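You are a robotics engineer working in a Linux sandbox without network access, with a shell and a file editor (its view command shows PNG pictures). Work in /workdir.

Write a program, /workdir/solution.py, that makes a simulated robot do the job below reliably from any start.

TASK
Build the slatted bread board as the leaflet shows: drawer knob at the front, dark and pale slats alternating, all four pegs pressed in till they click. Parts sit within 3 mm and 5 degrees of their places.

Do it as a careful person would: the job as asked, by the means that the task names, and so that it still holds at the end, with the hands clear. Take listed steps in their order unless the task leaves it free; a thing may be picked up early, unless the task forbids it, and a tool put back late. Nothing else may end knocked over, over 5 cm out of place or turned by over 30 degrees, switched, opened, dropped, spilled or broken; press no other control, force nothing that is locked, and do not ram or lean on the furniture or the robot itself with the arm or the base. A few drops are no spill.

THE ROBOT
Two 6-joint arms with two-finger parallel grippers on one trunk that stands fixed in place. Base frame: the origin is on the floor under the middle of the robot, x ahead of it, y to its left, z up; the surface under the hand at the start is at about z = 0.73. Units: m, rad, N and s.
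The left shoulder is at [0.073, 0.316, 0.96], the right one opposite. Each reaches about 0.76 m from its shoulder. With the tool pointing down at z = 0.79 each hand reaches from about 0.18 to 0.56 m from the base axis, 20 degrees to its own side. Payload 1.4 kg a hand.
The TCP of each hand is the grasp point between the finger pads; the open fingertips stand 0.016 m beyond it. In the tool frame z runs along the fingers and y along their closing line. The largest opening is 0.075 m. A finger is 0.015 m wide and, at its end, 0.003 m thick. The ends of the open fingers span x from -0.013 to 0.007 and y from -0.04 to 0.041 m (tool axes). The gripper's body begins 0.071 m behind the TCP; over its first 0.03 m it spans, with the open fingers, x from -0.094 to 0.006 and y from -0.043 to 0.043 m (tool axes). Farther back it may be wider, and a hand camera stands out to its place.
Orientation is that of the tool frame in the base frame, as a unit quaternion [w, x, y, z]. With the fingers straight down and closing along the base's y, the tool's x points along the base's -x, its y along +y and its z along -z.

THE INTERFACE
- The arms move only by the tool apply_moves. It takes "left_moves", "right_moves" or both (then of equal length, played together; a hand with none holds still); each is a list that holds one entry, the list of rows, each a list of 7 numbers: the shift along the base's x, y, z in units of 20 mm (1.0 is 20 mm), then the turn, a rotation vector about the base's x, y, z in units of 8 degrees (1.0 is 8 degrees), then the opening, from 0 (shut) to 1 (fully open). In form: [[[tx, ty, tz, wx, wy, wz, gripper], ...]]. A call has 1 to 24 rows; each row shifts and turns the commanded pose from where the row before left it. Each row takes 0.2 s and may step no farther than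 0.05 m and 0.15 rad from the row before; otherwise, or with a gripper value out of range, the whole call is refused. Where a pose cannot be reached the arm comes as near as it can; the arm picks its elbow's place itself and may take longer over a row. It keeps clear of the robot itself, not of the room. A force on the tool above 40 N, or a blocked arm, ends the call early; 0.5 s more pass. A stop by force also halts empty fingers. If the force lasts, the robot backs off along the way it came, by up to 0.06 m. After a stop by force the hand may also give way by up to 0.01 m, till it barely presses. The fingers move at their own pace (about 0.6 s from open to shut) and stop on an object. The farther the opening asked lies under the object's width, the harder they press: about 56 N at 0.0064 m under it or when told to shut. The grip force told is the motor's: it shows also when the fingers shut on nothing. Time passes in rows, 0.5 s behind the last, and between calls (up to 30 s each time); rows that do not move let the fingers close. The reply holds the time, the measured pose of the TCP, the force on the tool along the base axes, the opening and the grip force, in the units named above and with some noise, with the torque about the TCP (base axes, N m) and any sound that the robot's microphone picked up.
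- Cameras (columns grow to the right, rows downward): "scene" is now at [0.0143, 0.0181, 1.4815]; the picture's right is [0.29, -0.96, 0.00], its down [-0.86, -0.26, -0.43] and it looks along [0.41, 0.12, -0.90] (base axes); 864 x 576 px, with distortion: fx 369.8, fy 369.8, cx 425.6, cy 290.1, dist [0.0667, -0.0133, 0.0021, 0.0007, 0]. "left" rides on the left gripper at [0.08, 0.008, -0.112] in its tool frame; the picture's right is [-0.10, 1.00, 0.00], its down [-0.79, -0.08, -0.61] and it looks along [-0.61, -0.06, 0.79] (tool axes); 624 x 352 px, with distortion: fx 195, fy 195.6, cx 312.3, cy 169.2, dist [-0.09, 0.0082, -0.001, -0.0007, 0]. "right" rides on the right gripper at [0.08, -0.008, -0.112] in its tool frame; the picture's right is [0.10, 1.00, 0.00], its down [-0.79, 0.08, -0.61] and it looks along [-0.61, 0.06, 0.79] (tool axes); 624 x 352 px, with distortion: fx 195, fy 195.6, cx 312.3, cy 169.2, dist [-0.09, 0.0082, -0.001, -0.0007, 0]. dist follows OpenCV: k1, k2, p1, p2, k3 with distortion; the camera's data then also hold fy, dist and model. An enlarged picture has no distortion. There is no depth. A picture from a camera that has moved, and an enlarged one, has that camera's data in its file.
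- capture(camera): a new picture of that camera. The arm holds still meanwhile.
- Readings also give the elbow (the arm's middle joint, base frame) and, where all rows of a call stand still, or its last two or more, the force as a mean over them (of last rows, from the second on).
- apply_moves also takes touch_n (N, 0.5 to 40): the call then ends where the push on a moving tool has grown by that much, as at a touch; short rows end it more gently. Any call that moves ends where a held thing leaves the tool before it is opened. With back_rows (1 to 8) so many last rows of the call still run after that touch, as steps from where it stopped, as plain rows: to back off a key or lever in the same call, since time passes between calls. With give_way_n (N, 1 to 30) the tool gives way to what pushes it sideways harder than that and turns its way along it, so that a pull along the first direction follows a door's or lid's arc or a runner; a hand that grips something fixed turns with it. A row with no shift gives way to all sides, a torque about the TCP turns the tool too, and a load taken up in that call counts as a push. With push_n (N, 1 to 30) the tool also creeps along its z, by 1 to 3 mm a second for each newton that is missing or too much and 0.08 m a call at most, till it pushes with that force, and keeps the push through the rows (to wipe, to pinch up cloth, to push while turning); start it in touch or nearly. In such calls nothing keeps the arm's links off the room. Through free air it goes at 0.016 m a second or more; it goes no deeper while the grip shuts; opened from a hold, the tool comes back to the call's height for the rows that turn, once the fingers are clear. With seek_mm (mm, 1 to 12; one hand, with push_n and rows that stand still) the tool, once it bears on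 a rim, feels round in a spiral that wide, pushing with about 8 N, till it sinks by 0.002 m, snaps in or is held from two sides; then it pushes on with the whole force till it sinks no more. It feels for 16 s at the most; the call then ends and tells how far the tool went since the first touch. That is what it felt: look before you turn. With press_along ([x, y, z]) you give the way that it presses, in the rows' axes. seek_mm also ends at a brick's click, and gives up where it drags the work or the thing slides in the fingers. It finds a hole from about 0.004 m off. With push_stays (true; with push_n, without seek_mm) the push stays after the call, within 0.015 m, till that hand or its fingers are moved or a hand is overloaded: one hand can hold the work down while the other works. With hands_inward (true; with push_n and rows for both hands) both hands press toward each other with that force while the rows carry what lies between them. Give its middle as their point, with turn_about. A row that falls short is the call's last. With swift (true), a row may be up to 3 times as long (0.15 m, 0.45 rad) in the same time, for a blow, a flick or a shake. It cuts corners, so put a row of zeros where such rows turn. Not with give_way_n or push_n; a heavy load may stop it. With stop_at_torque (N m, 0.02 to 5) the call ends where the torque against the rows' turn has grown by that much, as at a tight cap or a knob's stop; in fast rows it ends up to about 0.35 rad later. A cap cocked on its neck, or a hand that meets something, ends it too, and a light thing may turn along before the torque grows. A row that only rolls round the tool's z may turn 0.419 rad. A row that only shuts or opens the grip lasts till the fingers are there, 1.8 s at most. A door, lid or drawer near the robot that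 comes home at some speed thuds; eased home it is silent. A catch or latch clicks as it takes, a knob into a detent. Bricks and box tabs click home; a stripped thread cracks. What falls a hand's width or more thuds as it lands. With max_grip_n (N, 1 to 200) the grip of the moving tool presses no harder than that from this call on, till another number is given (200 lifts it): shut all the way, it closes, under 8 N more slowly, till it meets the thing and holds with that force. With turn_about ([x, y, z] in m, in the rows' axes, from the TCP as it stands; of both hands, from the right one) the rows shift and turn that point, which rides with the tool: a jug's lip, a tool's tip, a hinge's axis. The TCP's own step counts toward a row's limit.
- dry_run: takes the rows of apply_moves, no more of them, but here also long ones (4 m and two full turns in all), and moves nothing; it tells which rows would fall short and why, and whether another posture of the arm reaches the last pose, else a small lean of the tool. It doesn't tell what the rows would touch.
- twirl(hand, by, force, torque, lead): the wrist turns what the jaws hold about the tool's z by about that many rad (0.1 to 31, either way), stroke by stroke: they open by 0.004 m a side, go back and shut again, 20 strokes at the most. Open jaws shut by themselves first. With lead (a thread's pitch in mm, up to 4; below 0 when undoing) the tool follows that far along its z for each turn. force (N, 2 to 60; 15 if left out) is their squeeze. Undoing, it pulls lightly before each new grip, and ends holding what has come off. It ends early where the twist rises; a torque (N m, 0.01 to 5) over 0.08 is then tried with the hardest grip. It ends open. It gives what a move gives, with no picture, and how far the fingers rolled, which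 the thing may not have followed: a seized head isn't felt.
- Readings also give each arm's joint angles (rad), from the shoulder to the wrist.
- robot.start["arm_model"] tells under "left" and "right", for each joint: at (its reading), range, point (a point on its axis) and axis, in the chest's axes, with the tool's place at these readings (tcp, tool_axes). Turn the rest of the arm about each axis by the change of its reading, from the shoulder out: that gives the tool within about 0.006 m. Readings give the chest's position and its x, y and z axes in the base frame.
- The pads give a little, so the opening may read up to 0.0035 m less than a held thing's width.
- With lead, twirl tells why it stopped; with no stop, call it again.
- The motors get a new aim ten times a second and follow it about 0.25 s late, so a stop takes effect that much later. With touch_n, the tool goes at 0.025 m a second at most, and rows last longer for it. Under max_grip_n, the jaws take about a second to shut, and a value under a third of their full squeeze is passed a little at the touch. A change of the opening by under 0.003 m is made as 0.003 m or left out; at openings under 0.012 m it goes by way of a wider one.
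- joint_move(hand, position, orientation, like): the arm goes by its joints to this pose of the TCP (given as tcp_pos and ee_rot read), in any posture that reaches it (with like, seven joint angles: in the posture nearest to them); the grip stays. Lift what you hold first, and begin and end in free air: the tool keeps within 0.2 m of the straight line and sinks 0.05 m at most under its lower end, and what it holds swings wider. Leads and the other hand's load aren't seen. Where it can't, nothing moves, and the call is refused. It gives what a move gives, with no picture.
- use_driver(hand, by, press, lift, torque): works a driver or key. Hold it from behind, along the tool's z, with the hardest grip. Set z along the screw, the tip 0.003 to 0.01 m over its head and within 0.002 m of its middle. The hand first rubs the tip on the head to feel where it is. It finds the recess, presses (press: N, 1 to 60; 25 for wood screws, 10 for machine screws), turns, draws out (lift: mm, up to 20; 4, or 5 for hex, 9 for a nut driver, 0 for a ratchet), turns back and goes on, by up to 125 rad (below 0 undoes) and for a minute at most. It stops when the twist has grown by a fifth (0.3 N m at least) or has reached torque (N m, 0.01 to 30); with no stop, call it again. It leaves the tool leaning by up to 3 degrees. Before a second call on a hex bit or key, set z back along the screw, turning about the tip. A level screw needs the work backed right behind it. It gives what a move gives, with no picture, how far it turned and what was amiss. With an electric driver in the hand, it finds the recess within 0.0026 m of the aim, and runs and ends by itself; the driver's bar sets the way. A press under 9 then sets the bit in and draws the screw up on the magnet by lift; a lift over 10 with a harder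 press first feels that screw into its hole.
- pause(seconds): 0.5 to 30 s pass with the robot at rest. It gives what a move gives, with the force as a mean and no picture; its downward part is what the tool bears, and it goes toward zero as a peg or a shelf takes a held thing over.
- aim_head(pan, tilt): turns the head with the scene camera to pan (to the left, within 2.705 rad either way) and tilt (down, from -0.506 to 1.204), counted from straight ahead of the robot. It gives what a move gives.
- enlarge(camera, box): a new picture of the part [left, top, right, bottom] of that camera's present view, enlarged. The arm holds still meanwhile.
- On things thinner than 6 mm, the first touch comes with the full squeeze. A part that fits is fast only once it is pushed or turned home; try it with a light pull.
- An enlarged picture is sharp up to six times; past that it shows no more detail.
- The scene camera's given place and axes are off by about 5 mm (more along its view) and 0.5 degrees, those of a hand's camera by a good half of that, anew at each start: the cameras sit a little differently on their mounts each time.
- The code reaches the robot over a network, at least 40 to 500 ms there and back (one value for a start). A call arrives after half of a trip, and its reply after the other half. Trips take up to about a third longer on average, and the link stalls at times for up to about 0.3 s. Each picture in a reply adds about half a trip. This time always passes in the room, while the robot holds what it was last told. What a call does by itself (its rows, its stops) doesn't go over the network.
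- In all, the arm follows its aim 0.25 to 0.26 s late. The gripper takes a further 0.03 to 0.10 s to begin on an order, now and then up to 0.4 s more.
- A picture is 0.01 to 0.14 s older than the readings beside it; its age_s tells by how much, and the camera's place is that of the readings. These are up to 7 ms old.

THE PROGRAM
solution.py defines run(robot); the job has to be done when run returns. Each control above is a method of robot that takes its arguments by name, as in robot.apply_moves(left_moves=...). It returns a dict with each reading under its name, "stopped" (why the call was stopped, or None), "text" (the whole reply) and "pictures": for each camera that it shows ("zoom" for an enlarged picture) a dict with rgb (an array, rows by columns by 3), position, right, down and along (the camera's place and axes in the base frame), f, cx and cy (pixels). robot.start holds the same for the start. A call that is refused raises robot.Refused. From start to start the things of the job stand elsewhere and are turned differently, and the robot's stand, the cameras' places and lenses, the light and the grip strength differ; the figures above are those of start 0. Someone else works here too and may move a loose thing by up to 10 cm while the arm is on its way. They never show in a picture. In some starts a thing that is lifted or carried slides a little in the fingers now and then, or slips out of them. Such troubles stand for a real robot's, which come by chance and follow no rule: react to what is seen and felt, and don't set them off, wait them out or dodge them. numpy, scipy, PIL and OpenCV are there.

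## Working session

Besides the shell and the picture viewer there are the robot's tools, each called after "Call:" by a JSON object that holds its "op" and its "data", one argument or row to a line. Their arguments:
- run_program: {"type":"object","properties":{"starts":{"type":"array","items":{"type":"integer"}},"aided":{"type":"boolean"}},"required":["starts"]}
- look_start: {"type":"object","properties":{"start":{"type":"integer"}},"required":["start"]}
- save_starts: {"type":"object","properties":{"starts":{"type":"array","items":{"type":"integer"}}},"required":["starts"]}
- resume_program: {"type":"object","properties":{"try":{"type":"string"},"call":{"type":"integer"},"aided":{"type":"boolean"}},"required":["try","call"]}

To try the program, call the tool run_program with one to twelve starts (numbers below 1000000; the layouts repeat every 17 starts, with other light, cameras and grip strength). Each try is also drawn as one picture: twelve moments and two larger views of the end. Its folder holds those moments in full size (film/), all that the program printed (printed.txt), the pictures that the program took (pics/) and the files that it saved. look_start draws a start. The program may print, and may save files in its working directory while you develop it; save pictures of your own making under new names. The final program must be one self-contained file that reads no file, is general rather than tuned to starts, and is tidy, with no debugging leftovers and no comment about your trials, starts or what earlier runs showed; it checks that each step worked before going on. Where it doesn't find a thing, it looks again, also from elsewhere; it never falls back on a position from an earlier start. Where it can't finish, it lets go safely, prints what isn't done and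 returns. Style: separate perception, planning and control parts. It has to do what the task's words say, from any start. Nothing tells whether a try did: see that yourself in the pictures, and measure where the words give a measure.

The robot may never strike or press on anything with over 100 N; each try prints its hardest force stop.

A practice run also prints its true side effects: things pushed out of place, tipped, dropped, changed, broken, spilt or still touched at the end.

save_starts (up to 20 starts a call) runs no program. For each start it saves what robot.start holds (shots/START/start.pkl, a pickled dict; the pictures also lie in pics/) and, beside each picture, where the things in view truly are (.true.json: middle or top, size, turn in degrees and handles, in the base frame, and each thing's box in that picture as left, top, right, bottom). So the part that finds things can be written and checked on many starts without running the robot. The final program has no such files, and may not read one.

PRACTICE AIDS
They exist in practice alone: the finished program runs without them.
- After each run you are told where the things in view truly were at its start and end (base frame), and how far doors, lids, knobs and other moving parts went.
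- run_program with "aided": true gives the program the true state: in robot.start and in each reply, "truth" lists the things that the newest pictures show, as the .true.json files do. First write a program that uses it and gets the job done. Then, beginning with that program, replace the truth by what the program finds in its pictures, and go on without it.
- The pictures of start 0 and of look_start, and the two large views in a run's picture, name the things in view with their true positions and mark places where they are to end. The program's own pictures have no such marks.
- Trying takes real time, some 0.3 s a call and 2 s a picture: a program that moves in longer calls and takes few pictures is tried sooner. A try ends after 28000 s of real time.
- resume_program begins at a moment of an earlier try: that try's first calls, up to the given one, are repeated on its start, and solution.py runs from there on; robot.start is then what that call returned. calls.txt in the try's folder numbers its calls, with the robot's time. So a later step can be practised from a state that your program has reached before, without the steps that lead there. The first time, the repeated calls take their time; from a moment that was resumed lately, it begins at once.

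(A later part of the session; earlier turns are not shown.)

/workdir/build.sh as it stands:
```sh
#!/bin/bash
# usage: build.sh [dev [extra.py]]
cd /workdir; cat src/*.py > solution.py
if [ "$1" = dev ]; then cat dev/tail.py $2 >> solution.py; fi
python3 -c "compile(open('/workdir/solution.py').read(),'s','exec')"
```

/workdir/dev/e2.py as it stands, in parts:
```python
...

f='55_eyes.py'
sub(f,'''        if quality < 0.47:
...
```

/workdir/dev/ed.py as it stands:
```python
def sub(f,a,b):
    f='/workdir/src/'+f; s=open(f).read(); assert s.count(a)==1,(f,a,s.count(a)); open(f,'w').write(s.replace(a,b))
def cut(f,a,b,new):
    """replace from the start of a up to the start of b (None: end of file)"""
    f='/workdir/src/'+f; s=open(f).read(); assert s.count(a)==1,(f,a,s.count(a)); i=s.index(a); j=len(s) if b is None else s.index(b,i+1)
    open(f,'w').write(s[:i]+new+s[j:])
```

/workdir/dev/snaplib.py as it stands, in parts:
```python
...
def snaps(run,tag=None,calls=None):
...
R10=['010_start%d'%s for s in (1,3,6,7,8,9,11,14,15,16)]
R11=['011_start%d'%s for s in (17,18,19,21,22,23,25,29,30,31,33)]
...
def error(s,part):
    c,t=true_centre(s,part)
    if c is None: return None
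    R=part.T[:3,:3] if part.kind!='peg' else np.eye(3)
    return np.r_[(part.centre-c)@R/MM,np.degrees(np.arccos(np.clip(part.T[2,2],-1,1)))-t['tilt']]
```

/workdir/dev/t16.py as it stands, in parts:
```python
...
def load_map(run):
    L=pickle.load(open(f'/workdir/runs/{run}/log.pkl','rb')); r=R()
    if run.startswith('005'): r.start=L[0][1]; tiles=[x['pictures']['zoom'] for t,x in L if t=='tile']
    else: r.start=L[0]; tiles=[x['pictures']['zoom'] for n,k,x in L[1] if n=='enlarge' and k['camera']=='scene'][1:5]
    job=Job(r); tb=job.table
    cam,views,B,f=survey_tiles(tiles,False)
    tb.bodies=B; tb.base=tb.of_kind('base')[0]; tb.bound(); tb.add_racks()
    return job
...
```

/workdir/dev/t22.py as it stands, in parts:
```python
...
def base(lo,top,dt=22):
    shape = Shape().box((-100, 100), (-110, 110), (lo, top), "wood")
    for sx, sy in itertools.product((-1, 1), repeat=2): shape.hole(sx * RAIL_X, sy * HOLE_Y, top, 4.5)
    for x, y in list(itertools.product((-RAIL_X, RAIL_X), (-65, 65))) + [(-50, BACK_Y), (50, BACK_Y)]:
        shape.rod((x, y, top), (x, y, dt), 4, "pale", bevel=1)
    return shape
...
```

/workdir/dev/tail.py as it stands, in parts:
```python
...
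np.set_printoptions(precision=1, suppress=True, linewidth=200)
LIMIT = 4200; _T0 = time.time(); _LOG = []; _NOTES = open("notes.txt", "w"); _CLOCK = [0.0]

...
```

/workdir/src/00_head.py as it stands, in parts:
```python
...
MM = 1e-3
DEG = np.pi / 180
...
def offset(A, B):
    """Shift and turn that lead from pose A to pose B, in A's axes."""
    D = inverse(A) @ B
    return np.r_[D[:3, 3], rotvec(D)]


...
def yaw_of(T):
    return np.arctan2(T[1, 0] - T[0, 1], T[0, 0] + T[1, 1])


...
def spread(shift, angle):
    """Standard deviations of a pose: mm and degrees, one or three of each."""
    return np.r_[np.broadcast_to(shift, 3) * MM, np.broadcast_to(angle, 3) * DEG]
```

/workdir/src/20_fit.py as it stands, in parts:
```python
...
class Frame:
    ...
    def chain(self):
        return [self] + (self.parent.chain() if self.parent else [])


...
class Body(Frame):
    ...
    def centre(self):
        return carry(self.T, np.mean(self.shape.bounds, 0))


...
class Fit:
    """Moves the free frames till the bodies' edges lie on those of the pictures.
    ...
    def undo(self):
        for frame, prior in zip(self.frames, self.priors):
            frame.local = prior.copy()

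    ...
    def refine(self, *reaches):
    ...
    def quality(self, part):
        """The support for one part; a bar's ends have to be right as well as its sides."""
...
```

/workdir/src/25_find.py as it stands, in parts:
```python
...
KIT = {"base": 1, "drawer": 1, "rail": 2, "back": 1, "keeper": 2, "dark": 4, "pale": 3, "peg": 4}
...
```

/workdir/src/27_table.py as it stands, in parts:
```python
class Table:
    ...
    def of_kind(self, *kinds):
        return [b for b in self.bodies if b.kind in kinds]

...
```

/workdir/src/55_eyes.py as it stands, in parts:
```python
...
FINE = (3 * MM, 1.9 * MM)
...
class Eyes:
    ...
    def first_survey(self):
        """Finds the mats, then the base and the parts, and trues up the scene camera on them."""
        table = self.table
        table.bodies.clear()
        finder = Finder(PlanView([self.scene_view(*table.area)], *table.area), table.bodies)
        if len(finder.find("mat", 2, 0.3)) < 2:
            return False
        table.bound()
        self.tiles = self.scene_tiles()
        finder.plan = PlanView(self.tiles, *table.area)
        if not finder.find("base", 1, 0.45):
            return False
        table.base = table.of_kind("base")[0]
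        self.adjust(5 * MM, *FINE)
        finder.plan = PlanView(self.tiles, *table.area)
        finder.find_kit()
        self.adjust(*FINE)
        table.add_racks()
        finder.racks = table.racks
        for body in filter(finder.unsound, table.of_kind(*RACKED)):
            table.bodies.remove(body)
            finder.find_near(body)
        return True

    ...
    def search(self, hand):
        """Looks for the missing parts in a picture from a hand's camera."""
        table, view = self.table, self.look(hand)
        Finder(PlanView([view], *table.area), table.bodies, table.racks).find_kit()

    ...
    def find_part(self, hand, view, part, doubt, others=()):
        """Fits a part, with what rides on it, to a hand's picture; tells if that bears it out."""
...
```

```bash
cd /workdir/dev && cat > t64.py <<'E'
from t16 import *
job=load_map(sys.argv[1]); P=job.planner; tb=job.table
for b in tb.of_kind('mat'): print(b.kind,b.centre*1e3,round(yaw_of(b.T)/DEG))
E
python3 t64.py 011_start23; grep -h DRAG ../runs/01[01]*/notes.txt | cut -c1-90; cat ../src/25_find.py
```

```text
mat [451.77 320.06 733.99] 0
mat [452.91 481.92 734.  ] 1
93 149 DRAG right 0.00 [ 10.3 -60.4  -0.1  -0.   -0.    3.3]
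77 122 DRAG left 0.00 [ -7.2 -61.9  -0.   -0.   -0.    2.7]
80 117 DRAG left 0.00 [  7.5 -64.7  -0.   -0.   -0.    2.2]
85 149 DRAG left 0.00 [ 18.  -51.9  -0.   -0.   -0.    1.2]
77 120 DRAG left 0.26 [  15.8 -106.3   -0.    -0.    -0.     1.4]
94 148 DRAG left 0.36 [  -6.  -108.    -0.    -0.    -0.    -0.3]
89 170 DRAG left 0.00 [  13.7 -119.5   -0.    -0.    -0.    -0.2]
88 130 DRAG left 0.00 [ 20.1 -65.5  -0.   -0.    0.    1.5]
70 99 DRAG left 0.00 [ 20.6 -79.9  -0.   -0.   -0.   -1.6]
86 118 DRAG left 0.67 [ 17.4 -77.7  -0.1  -0.   -0.   -2.6]
108 146 DRAG left 0.00 [  3.  -19.4  -0.1  -0.    0.   -1.6]
66 86 DRAG left 0.00 [ -2.6 -64.2  -0.   -0.   -0.   -4.6]
83 107 DRAG left 0.16 [ -3.5 -53.2  -0.1  -0.    0.   -3.9]
102 132 DRAG left 0.64 [ -3.3 -41.2  -0.1  -0.    0.   -3.3]
121 156 DRAG left 0.67 [ -2.1 -30.9  -0.1  -0.    0.   -2.9]
79 107 DRAG left 0.38 [  3.1 -55.1  -0.   -0.   -0.    0.5]
96 128 DRAG left 0.00 [ -4.5 -30.9  -0.   -0.    0.   -2.7]
116 152 DRAG left 0.16 [ -2.1 -20.3  -0.1  -0.    0.   -3.1]
134 174 DRAG right 0.18 [ -1.9 -19.3  -0.1  -0.    0.   -3.3]
152 196 DRAG right 0.16 [  1.  -15.1  -0.1  -0.    0.   -0.4]
58 80 DRAG left 0.87 [   2.9 -116.7   -0.    -0.     0.    -1.2]
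75 102 DRAG left 0.67 [ 21.1 -90.9  -0.   -0.   -0.    1.1]
99 133 DRAG left 0.23 [  6.1 -53.4  -0.1  -0.    0.   -1.1]
118 157 DRAG left 0.00 [ -2.9 -30.6  -0.1  -0.    0.   -2.2]
135 179 DRAG left 0.16 [ -2.8 -22.   -0.1  -0.    0.   -1.9]
155 205 DRAG right 0.54 [ -2.7 -19.5  -0.2  -0.    0.   -2.2]
82 136 DRAG left 1.23 [  -6.2 -103.4   -0.1   -0.    -0.    -0.3]
108 184 DRAG left 1.98 [ -11.1 -146.3   -0.    -0.     0.    -6. ]
80 130 DRAG left 0.22 [ -7.1 -62.2  -0.    0.   -0.    2.8]
96 153 DRAG left 0.64 [ -8.5 -57.2  -0.   -0.    0.    1. ]
114 181 DRAG left 0.67 [ -8.2 -51.4  -0.   -0.    0.   -0.5]
60 80 DRAG left 0.00 [ 18.5 -55.6  -0.   -0.   -0.    1.4]
76 99 DRAG left 0.16 [ 14.5 -52.   -0.   -0.    0.   -0.1]
94 122 DRAG left 0.44 [  8.2 -45.1  -0.1  -0.    0.   -1.9]
# ---------------------------------------------------------------------------
# Perception: finding the parts in the scene camera's pictures
# ---------------------------------------------------------------------------

def hues(rgb):
    """Log brightness, red against blue, and green against both."""
    log = np.log(np.asarray(rgb, np.float32) + 8)
    r, g, b = log[..., 0], log[..., 1], log[..., 2]
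    return np.stack([(r + g + b) / 3, r - b, g - (r + b) / 2], -1)


def ramp(x, low, high):
    return np.clip((x - low) / (high - low), 0, 1)


def likeness(colour, hue):
    """How like a material each pixel is; hue is taken relative to the mats' hue."""
    light, red, green = np.moveaxis(hue, -1, 0)
    plain = ramp(np.abs(green - 0.03), 0.17, 0.09)
    return {
        "mat": lambda: ramp(red, 0.25, 0.12) * ramp(light, -0.9, -0.55) * plain,
        "wood": lambda: ramp(red, 0.7, 0.88) * ramp(light, -0.9, -0.3) * plain,
        "pale": lambda: ramp(np.abs(red - 0.42), 0.22, 0.1) * ramp(light, 0.05, 0.45) * plain,
        "dark": lambda: (ramp(red, 0.28, 0.42) * ramp(light, -0.05, -0.25)
                         * ramp(np.abs(green + 0.1), 0.15, 0.07)),
        "green": lambda: ramp(green, 0.12, 0.2),
        "red": lambda: ramp(green, -0.2, -0.3) * ramp(red, 0.7, 0.95),
    }[colour]()


class PlanView:
    """Pictures of one camera, laid flat onto level planes over the table."""

    CELL = 2 * MM

    def __init__(self, views, low, high):
        self.views, self.low = views, np.array(low, float)
        self.eye = views[0].frame.T[:3, 3]
        xs, ys = (np.arange(a, b, self.CELL) for a, b in zip(low, high))
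        self.xy = np.stack(np.meshgrid(xs, ys, indexing="ij"), -1)
        hue = self.hue(TABLE_Z)
        lit = hue[hue[..., 0] > 4.3]
        self.mat_hue = np.median(lit[lit[:, 1] < np.percentile(lit[:, 1], 3) + 0.1], axis=0)

    def hue(self, z):
        points = np.dstack([self.xy, np.full(self.xy.shape[:2], z)])
        rgb = np.zeros(points.shape, np.float32)
        for view in self.views:
            rgb = np.where(view.shows(points, 0)[..., None], view.sample(view.project(points)[0]), rgb)
        return hues(rgb)

    def map(self, colour, z, known):
        """Likeness to a colour on the plane at z, without what the known bodies explain."""
        mask = np.zeros(self.xy.shape[:2], np.uint8)
        for body in known:
            for corners in body.shape.pieces:
                rays = carry(body.T, corners) - self.eye
                flat = self.eye[:2] + rays[:, :2] * (z - self.eye[2]) / np.minimum(rays[:, 2:], -0.05)
                cells = np.rint((flat - self.low) / self.CELL).astype(np.int32)[:, ::-1]
                cv2.fillConvexPoly(mask, cv2.convexHull(cells.copy()), 1)
        free = cv2.dilate(mask, np.ones((3, 3))) == 0
        return (likeness(colour, self.hue(z) - self.mat_hue) * free).astype(np.float32)

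    def matches(self, picture, inside, size, yaws, count):
        """The best places (x, y, yaw) of a figure; inside(x, y, margin) draws it in mm."""
        steps = np.arange(-size, size + 1, self.CELL / MM)
        x, y = np.meshgrid(steps, steps, indexing="ij")
        best, best_yaw = np.full(picture.shape, -1.0), np.zeros(picture.shape)
        for yaw in yaws:
            u, v = x * np.cos(yaw) + y * np.sin(yaw), y * np.cos(yaw) - x * np.sin(yaw)
            core, rim = inside(u, v, 0), inside(u, v, 9) & ~inside(u, v, 2)
            kernel = (core / core.sum() - 0.8 * rim / rim.sum()).astype(np.float32)
            score = cv2.filter2D(picture, -1, kernel, borderType=cv2.BORDER_CONSTANT)
            best_yaw[score > best] = yaw
            best = np.maximum(best, score)
        found = []
        for _ in range(count):
            cell = np.unravel_index(best.argmax(), best.shape)
            if best[cell] < 0.15:
                break
            middle, yaw = self.xy[cell], best_yaw[cell]
            found.append((*middle, yaw))
            dx, dy = np.moveaxis((self.xy - middle) / MM, -1, 0)
            best[inside(dx * np.cos(yaw) + dy * np.sin(yaw),
                        dy * np.cos(yaw) - dx * np.sin(yaw), 3)] = -1
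        return found


def rectangle(half_x, half_y, middle_y=0):
    return lambda x, y, m: (np.abs(x) <= half_x + m) & (np.abs(y - middle_y) <= half_y + m)


def disc(radius):
    return lambda x, y, m: np.hypot(x, y) <= radius + m


def peg_figure(x, y, margin):
    """A lying peg, seen about its middle, with the head toward +y."""
    return rectangle(4, 31)(x, y, margin) | rectangle(8, 6, 25)(x, y, margin)


def lying_peg(x, y, z, yaw):
    """The pose of a peg that lies on its head's rim and its tip, given its middle."""
    return (flat_pose(x, y, z + 6.3 * MM, yaw) @ turn(x=-85.3 * DEG)
            @ pose((0, 0, -PEG_LENGTH / 2 * MM)))


Figure = namedtuple("Figure", "colour inside middle height yaws quarters")
ANY_YAW = range(0, 180, 3)
FIGURES = {
    "mat": Figure("mat", rectangle(165, 160), 0, MAT_HEIGHT, range(-30, 31, 3), (0,)),
    "base": Figure("wood", rectangle(100, 110), 0, BASE_TOP, ANY_YAW, (0, 1, 2, 3)),
    "drawer": Figure("green", rectangle(74, 103), -11, 16, ANY_YAW, (0, 2)),
    "rail": Figure("wood", rectangle(12, 110), 0, 28, ANY_YAW, (0, 2)),
    "back": Figure("wood", rectangle(8, 75), 0, 26, ANY_YAW, (0,)),
    "keeper": Figure("dark", rectangle(12, 110), 0, 7, ANY_YAW, (0,)),
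    "dark": Figure("dark", rectangle(6, 94), 0, 9, ANY_YAW, (0,)),
    "pale": Figure("pale", rectangle(6, 94), 0, 12, ANY_YAW, (0,)),
    "full holder": Figure("red", disc(9), 0, 54, (0,), (0,)),
    "holder": Figure("pale", disc(10), 0, 28, (0,), (0,)),
    "peg": Figure("red", peg_figure, 0, 6, range(0, 360, 10), (0, 2)),
}
KIT = {"base": 1, "drawer": 1, "rail": 2, "back": 1, "keeper": 2, "dark": 4, "pale": 3, "peg": 4}
TIPPED = {"rail": (0, 90, -90), "back": (0, 90)}
RACKED, RACK_Z = ("keeper", "dark", "pale"), TABLE_Z + 16 * MM


def on_rack(body):
    return body.kind in RACKED and abs(body.T[2, 3] - RACK_Z) < 2 * MM


def leeway(body, shift, angle):
    """The spread of a body's pose if it may only slide and turn on what it rests on."""
    if body.kind == "peg" and abs(body.T[2, 2]) < 0.5:
        return spread((shift, 0.2, shift), (0.3, 3 * angle, 0.01))
    if body.kind in ROUND:
        angle = 0.01
    upward = np.abs(body.T[2, :3]) > 0.7
    return spread(np.where(upward, 0.05, shift), np.where(upward, angle, 0.02))


def footprint_has(body, xy, margin=0.0):
    low, high = body.shape.bounds
    local = (np.asarray(xy)[..., :2] - body.T[:2, 3]) @ body.T[:2, :2]
    return ((local > low[:2] - margin) & (local < high[:2] + margin)).all(-1)


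def ground_z(bodies, xy):
    """The height of the table, mat or base at a place."""
    tops = [b.corners[:8, 2].max() for b in bodies
            if b.kind in ("mat", "base") and footprint_has(b, xy)]
    return max(tops + [TABLE_Z])


def heights(bodies, xy):
    """The height of the highest thing at each of some places."""
    above = np.r_[xy.mean(0), TABLE_Z + 50]
    rays = np.c_[xy, np.full(len(xy), TABLE_Z)] - above
    return above[2] + cast(above, rays, bodies)[0] * rays[:, 2]


def resting(bodies, kind, x, y, yaw, roll=0.0):
    """The pose in which a part, rolled about its length, comes to lie on what is there."""
    corners = carry(turn(y=roll), SHAPES[kind].corners)
    low, high = corners.min(0), corners.max(0)
    across, along = np.meshgrid(np.linspace(-0.45, 0.45, 3) * (high - low)[0],
                                np.linspace(-0.49, 0.49, 61) * (high - low)[1])
    xy = np.c_[across.ravel(), along.ravel()] @ rotation(UP * yaw)[:2, :2].T + (x, y)
    under = heights(bodies, xy).reshape(along.shape).max(1)
    slopes = np.linspace(-0.4, 0.4, 161)
    levels = (under - slopes[:, None] * along[:, 0]).max(1)
    k = np.argmin(levels + 1e-3 * np.abs(slopes))
    return (flat_pose(x, y, levels[k], yaw) @ turn(x=np.arctan(slopes[k]))
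            @ pose((-(low[0] + high[0]) / 2, -(low[1] + high[1]) / 2, -low[2])) @ turn(y=roll))


class Finder:
    """Proposes poses from colour and keeps those that the edges bear out."""

    def __init__(self, plan, bodies, racks=(), decoys=()):
        self.plan, self.bodies, self.racks, self.decoys = plan, bodies, list(racks), list(decoys)

    def find(self, kind, count, least=0.55):
        """Adds up to count more bodies of a kind; gives the new ones."""
        if count <= 0:
            return []
        figure = FIGURES[kind]
        explained = [b for b in self.bodies if b.kind not in ("mat", "robot")
                     and (b.kind != "base" or figure.colour == "wood")]
        explained += self.decoys + self.racks * (figure.colour == "pale")
        plane = TABLE_Z + (figure.height + (0 if kind in ("mat", "base") else MAT_HEIGHT)) * MM
        picture = self.plan.map(figure.colour, plane, explained)
        size = int(np.linalg.norm(np.ptp(SHAPES[kind].corners, axis=0)) / MM / 4) * 2 + 14
        yaws, found = np.array(figure.yaws) * DEG, []
        for x, y, yaw in self.plan.matches(picture, figure.inside, size, yaws, 2 * count + 3):
            found += self.try_poses(kind, self.guesses(kind, plane, x, y, yaw), least)
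            if len(found) == count:
                break
        return found

    def find_near(self, lost, least=0.6):
        """Looks round the place where a part was last known to be."""
        kind, (x, y, _), yaw = lost.kind, lost.centre, yaw_of(lost.T)
        if kind == "peg":
            return []
        under = self.bodies + self.racks
        for step in (0, 1):
            poses = []
            for across, along, swing in itertools.product(range(-step, step + 1), repeat=3):
                xy = (x, y) + rotation(UP * yaw)[:2, :2] @ (across * 16 * MM, along * 16 * MM)
                poses += [resting(under, kind, *xy, yaw + swing * 8 * DEG, roll * DEG)
                          for roll in TIPPED.get(kind, (0,))]
            found = self.try_poses(kind, poses + [lost.T], least + 0.12 * (1 - step))
            if found:
                return found
        return []

    def try_poses(self, kind, poses, least):
        """Adds a body at the pose that is borne out best, if that is good enough."""
        trials = [Body(kind, T) for T in poses]
        if not trials:
            return []
        shares = [self.settle(body) for body in trials]
        best = np.argmax([s + 0.1 * on_rack(b) - 0.25 * (s > 0.3 and self.unsound(b))
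                          for s, b in zip(shares, trials)])
        body, share = trials[best], shares[best]
        if 0.3 < share < 0.8 and kind in KIT and kind != "base":
            share = self.try_tilted(body, share)
        if share < least or self.clashes(body, self.decoys):
            return []
        self.bodies.append(body)
        return [body]

    def on_base(self, xy):
        return any(b.kind == "base" and footprint_has(b, xy, 10 * MM) for b in self.bodies)

    def guesses(self, kind, plane, x, y, yaw):
        figure, eye = FIGURES[kind], self.plan.eye
        levels = [TABLE_Z if kind in ("mat", "base") else ground_z(self.bodies, (x, y))]
        if kind in RACKED and abs(levels[0] - TABLE_Z - MAT_HEIGHT * MM) < MM:
            levels.append(RACK_Z)
        if kind == "peg":
            levels += [TABLE_Z + z * MM for z in (RAIL_TOP, KEEPER_TOP) if self.on_base((x, y))]
        elif kind in ROUND and self.on_base((x, y)):
            return
        for z, quarter in itertools.product(levels, figure.quarters):
            xy = eye[:2] + ((x, y) - eye[:2]) * (z + figure.height * MM - eye[2]) / (plane - eye[2])
            heading = yaw + quarter * np.pi / 2
            yield (lying_peg(*xy, z, heading) if kind == "peg"
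                   else flat_pose(*xy, z, heading) @ pose((0, -figure.middle * MM, 0)))
        if kind in TIPPED or kind == "drawer" or (kind in RACKED and self.racks):
            for quarter, roll in itertools.product(figure.quarters, TIPPED.get(kind, (0,)) if self.racks else (0,)):
                xy = x, y
                for _ in range(3):
                    T = resting(self.bodies + self.racks, kind, *xy, yaw + quarter * np.pi / 2, roll * DEG)
                    z = T[2, 3] + figure.height * MM
                    xy = eye[:2] + ((x, y) - eye[:2]) * (z - eye[2]) / (plane - eye[2])
                yield T

    def fit(self, body, freedom):
        return Fit(self.plan.views, self.bodies + [body], {body: freedom}, [body])

    def settle(self, body):
        """Fits a body from a rough pose; gives the share of its edges that is borne out."""
        fit = self.fit(body, leeway(body, 5, 2)).search(14 * MM, 600)
        share, count = fit.refine(5 * MM, 3 * MM, 1.9 * MM).support()
        return share if count > 15 else 0.0

    def unsound(self, body):
        """Whether a part would hover over, or reach into, what is under it."""
        if body.kind not in KIT or body.kind in ("base", "peg") or (on_rack(body) and not self.racks):
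            return False
        T, under = body.T, [b for b in self.bodies + self.racks if b is not body]
        poses = (resting(under, body.kind, *body.centre[:2] + aside, np.arctan2(-T[0, 1], T[1, 1]),
                         np.arctan2(-T[2, 0], T[2, 2]))
                 for aside in np.array([(0, 0), (4, 4), (4, -4), (-4, 4), (-4, -4)]) * MM)
        return all(np.abs(body.corners - carry(P, body.shape.corners))[:, 2].max() > 4 * MM for P in poses)

    def try_tilted(self, body, share):
        """A part may rest with one end on something."""
        fit = self.fit(body, spread(4, (2.5, 2.5, 0.01) if body.kind == "peg" else (2.5, 1.5, 2)))
        tilted = fit.refine(6 * MM, 4 * MM, 3 * MM, 1.9 * MM).support()[0]
        if tilted < share + (0.25 if self.unsound(body) else 0.12):
            fit.undo()
            return share
        return tilted

    def clashes(self, body, more=()):
        """Whether a body's axis runs inside another one, so that it is a double."""
        low, high = body.shape.bounds
        along = np.eye(3)[np.argmax(high - low)] * (high - low).max()
        axis = carry(body.T, (low + high) / 2 + np.linspace(-0.4, 0.4, 9)[:, None] * along)
        for other in [*self.bodies, *self.racks, *more]:
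            if other.kind not in ("mat", "base", "robot", "drawer") or other.kind == body.kind:
                local = carry(inverse(other.T), axis)[:, None]
                blocks = other.shape.blocks if other.kind == "rack" else np.array([other.shape.bounds])
                if ((local > blocks[:, 0]) & (local < blocks[:, 1])).all(2).any(1).sum() > 4:
                    return True
        return False

    def lacks(self, kind):
        """How many of a kind are still to be found; each peg has a holder."""
        return KIT.get(kind, KIT["peg"]) - sum(b.kind == kind for b in self.bodies)

    def restore(self, body):
        if not self.clashes(body):
            self.bodies.append(body)

    def find_kit(self):
        """Looks for every part that isn't known."""
        for kind in list(KIT)[1:-1]:
            self.find(kind, self.lacks(kind))
        if self.lacks("peg"):
            self.bodies[:] = [b for b in self.bodies if b.kind != "holder" or self.has_peg(b)]
            for full in self.find("full holder", self.lacks("peg"), 0.6):
                self.bodies.remove(full)
                self.bodies += [Body("holder", full.T), Body("peg", full.T)]
            self.find("holder", self.lacks("holder"))
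            self.find("peg", self.lacks("peg"))

    def has_peg(self, holder):
        return any(b.kind == "peg" and np.linalg.norm(b.T[:3, 3] - holder.T[:3, 3]) < 5 * MM
                   for b in self.bodies)
```

```bash
cd /workdir/dev && cat > t64.py <<'E'
from snaplib import *
for run in R11+R10:
    s=next(snaps(run,'move_for')); print(run,[(np.round(b.centre[:2]*1e3).tolist(),round(yaw_of(b.T)/DEG)) for b in s.table.of_kind('mat','base')])
E
python3 t64.py; cat t55.py
```

```text
011_start17 [([410.0, 468.0], 0), ([398.0, -134.0], -2), ([470.0, 189.0], -89)]
011_start18 [([401.0, 372.0], 0), ([411.0, -215.0], -1), ([454.0, 80.0], -86)]
011_start19 [([400.0, 321.0], 0), ([377.0, -273.0], 0), ([445.0, 27.0], -91)]
011_start21 [([457.0, 469.0], 0), ([450.0, -117.0], -2), ([506.0, 181.0], -90)]
011_start22 [([446.0, 330.0], 1), ([442.0, -280.0], 5), ([480.0, 46.0], -89)]
011_start23 [([452.0, 315.0], 0), ([448.0, -292.0], -4), ([493.0, 5.0], -92)]
011_start25 [([410.0, 368.0], 0), ([404.0, -240.0], -5), ([445.0, 55.0], -88)]
011_start29 [([389.0, 374.0], 0), ([370.0, -222.0], 0), ([451.0, 83.0], -94)]
011_start30 [([501.0, 274.0], 1), ([487.0, -334.0], 4), ([543.0, -24.0], -82)]
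011_start31 [([399.0, 387.0], -1), ([403.0, -211.0], -1), ([452.0, 77.0], -94)]
011_start33 [([422.0, 425.0], -1), ([399.0, -182.0], 4), ([445.0, 140.0], -90)]
010_start1 [([398.0, 365.0], 0), ([402.0, -222.0], -2), ([448.0, 73.0], -87)]
010_start3 [([445.0, 322.0], 0), ([452.0, -278.0], 0), ([497.0, 36.0], -91)]
010_start6 [([459.0, 316.0], 0), ([451.0, -291.0], -4), ([498.0, 6.0], -92)]
010_start7 [([463.0, 430.0], 0), ([453.0, -183.0], 0), ([509.0, 138.0], -90)]
010_start8 [([398.0, 379.0], 0), ([396.0, -228.0], -5), ([435.0, 67.0], -88)]
010_start9 [([411.0, 371.0], 0), ([408.0, -229.0], 0), ([456.0, 89.0], -92)]
010_start11 [([400.0, 268.0], 0), ([368.0, -335.0], 0), ([451.0, -26.0], -93)]
010_start14 [([400.0, 383.0], -1), ([403.0, -215.0], -1), ([451.0, 73.0], -94)]
010_start15 [([401.0, 337.0], 2), ([385.0, -268.0], -1), ([455.0, 40.0], -92)]
010_start16 [([415.0, 447.0], -1), ([399.0, -161.0], 5), ([442.0, 162.0], -89)]
# first survey against the truth, on logged runs
from snaplib import *
class Replay:
    Refused=KeyError
    def __init__(s,run):
        f=f'/workdir/snaps/{run}.head'
        if not os.path.exists(f):
            S,L=pickle.load(open(f'/workdir/runs/{run}/log.pkl','rb')); pickle.dump((S,L[:12]),open(f,'wb'))
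        s.start,s.L=pickle.load(open(f,'rb')); s.k=0
    def __getattr__(s,name):
        def call(**kw):
            while s.L[s.k][0]!=name: s.k+=1
            s.k+=1; return s.L[s.k-1][2]
        return call
if __name__=='__main__':
  for run in sys.argv[1:]:
    r=Replay(run); job=Job(r); t0=time.time(); job.eyes.aim_head(0,0); ok=job.eyes.first_survey()
    s=Snap(); s.run,s.table=run,job.table; out=[]; T=truths(run)
    for b in job.table.bodies:
        if b.kind in KIT and b.kind!='base':
            es=[]
            for s.k in range(0,r.k+1):
                e=error(s,b)
                if e is not None: es.append(e)
            e=min(es,key=lambda e:np.linalg.norm(e[:3]),default=None)
            if e is not None and np.linalg.norm(e[:3])<25 and (np.abs(e[:2]).max()>4 or abs(e[2])>2.2 or (abs(e[3])>1.2 and b.kind!='peg') or abs(b.T[2,1])>0.01 and b.kind!='peg'): out.append((b.kind,e.round(1).tolist()))
    print(run,{k:n-len(job.table.of_kind(k)) for k,n in KIT.items() if n!=len(job.table.of_kind(k))},len(job.table.of_kind('holder')),out,'%.0f'%(time.time()-t0),flush=True)
```

```bash
cd /workdir/dev && cat > _e.py <<'E'
from ed import *
sub('55_eyes.py','''        table.base = table.of_kind("base")[0]
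''','''        base, = table.of_kind("base")
        if np.prod([mat.centre[1] - base.centre[1] for mat in table.of_kind("mat")]) > 0:
            return False
        table.base = base
''')
sub('55_eyes.py','''"""Finds the mats, then the base and the parts,''','''"""Finds the mats, the base between them and the parts,''')
E
python3 _e.py; cat > t65.py <<'E'
from snaplib import *
n=0
for run in sys.argv[1:]:
    for s in snaps(run,'find_part'):
        hand,view,part,doubt=s.args[:4]; others=s.args[4] if len(s.args)>4 else ()
        p0=part.local.copy()
        fit=Fit([view,*others],s.table.bodies+hand.bodies,{part:doubt},[b for b in s.table.bodies if b is part or (b.trusted and part in b.chain())])
        reach=np.clip(3*doubt[:3].max()+0.2*doubt[3:].max(),6*MM,25*MM)
        q=fit.search(reach,800).refine(4*MM,*FINE).quality(part); old=part.local.copy(); e0=error(s,part) if part.kind in KIT else None; fit.undo()
        ok=s.eyes.find_part(*s.args); d=offset(old,part.local)/spread(1,1); n+=1
        if np.abs(d).max()>0.8 or ok!=(q>=0.38): print(run,s.k,part.kind,round(q,2),ok,d.round(1),e0,error(s,part) if part.kind in KIT else None)
print(n)
E
(python3 t65.py 011_start17 011_start19 011_start22 011_start29 > ../tmp/m1.txt 2>&1 & python3 t65.py 011_start21 011_start23 011_start30 011_start33 > ../tmp/m2.txt 2>&1; wait); cat ../tmp/m1.txt ../tmp/m2.txt | cut -c1-170
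```

```text
011_start29 40 base 0.08 False [ 4.1  0.1 -0.   0.  -0.   0.1] [ 0.   -0.    1.03  0.01] [ 0.   -0.    1.03  0.01]
226
011_start30 281 base 0.39 True [ 0.4 -2.  -0.   0.   0.  -0. ] [-0.    0.    1.12  0.01] [-0.    0.    1.12  0.01]
011_start30 383 keeper 0.38 True [ 0.1 -0.1 -0.  -0.   0.  -0.1] [-0.47 -1.77 -5.39 -1.99] [-0.38 -1.92 -5.4  -1.99]
011_start30 438 keeper 0.32 False [-0.8 -0.8 -0.   0.  -0.   0. ] [-7.41  0.64  0.59  0.01] [-8.18 -0.19  0.59  0.01]
254
```

```bash
cd /workdir && sed -i 's/^LIMIT = 4200;/LIMIT = 5400;/' dev/tail.py && ./build.sh dev && cp -r src bak/src_012 && df -h /workdir | tail -1 && du -sh runs snaps
```

```text
/dev/vda        252G  8.3G   73G  11% /
4.3G	runs
2.2G	snaps
```

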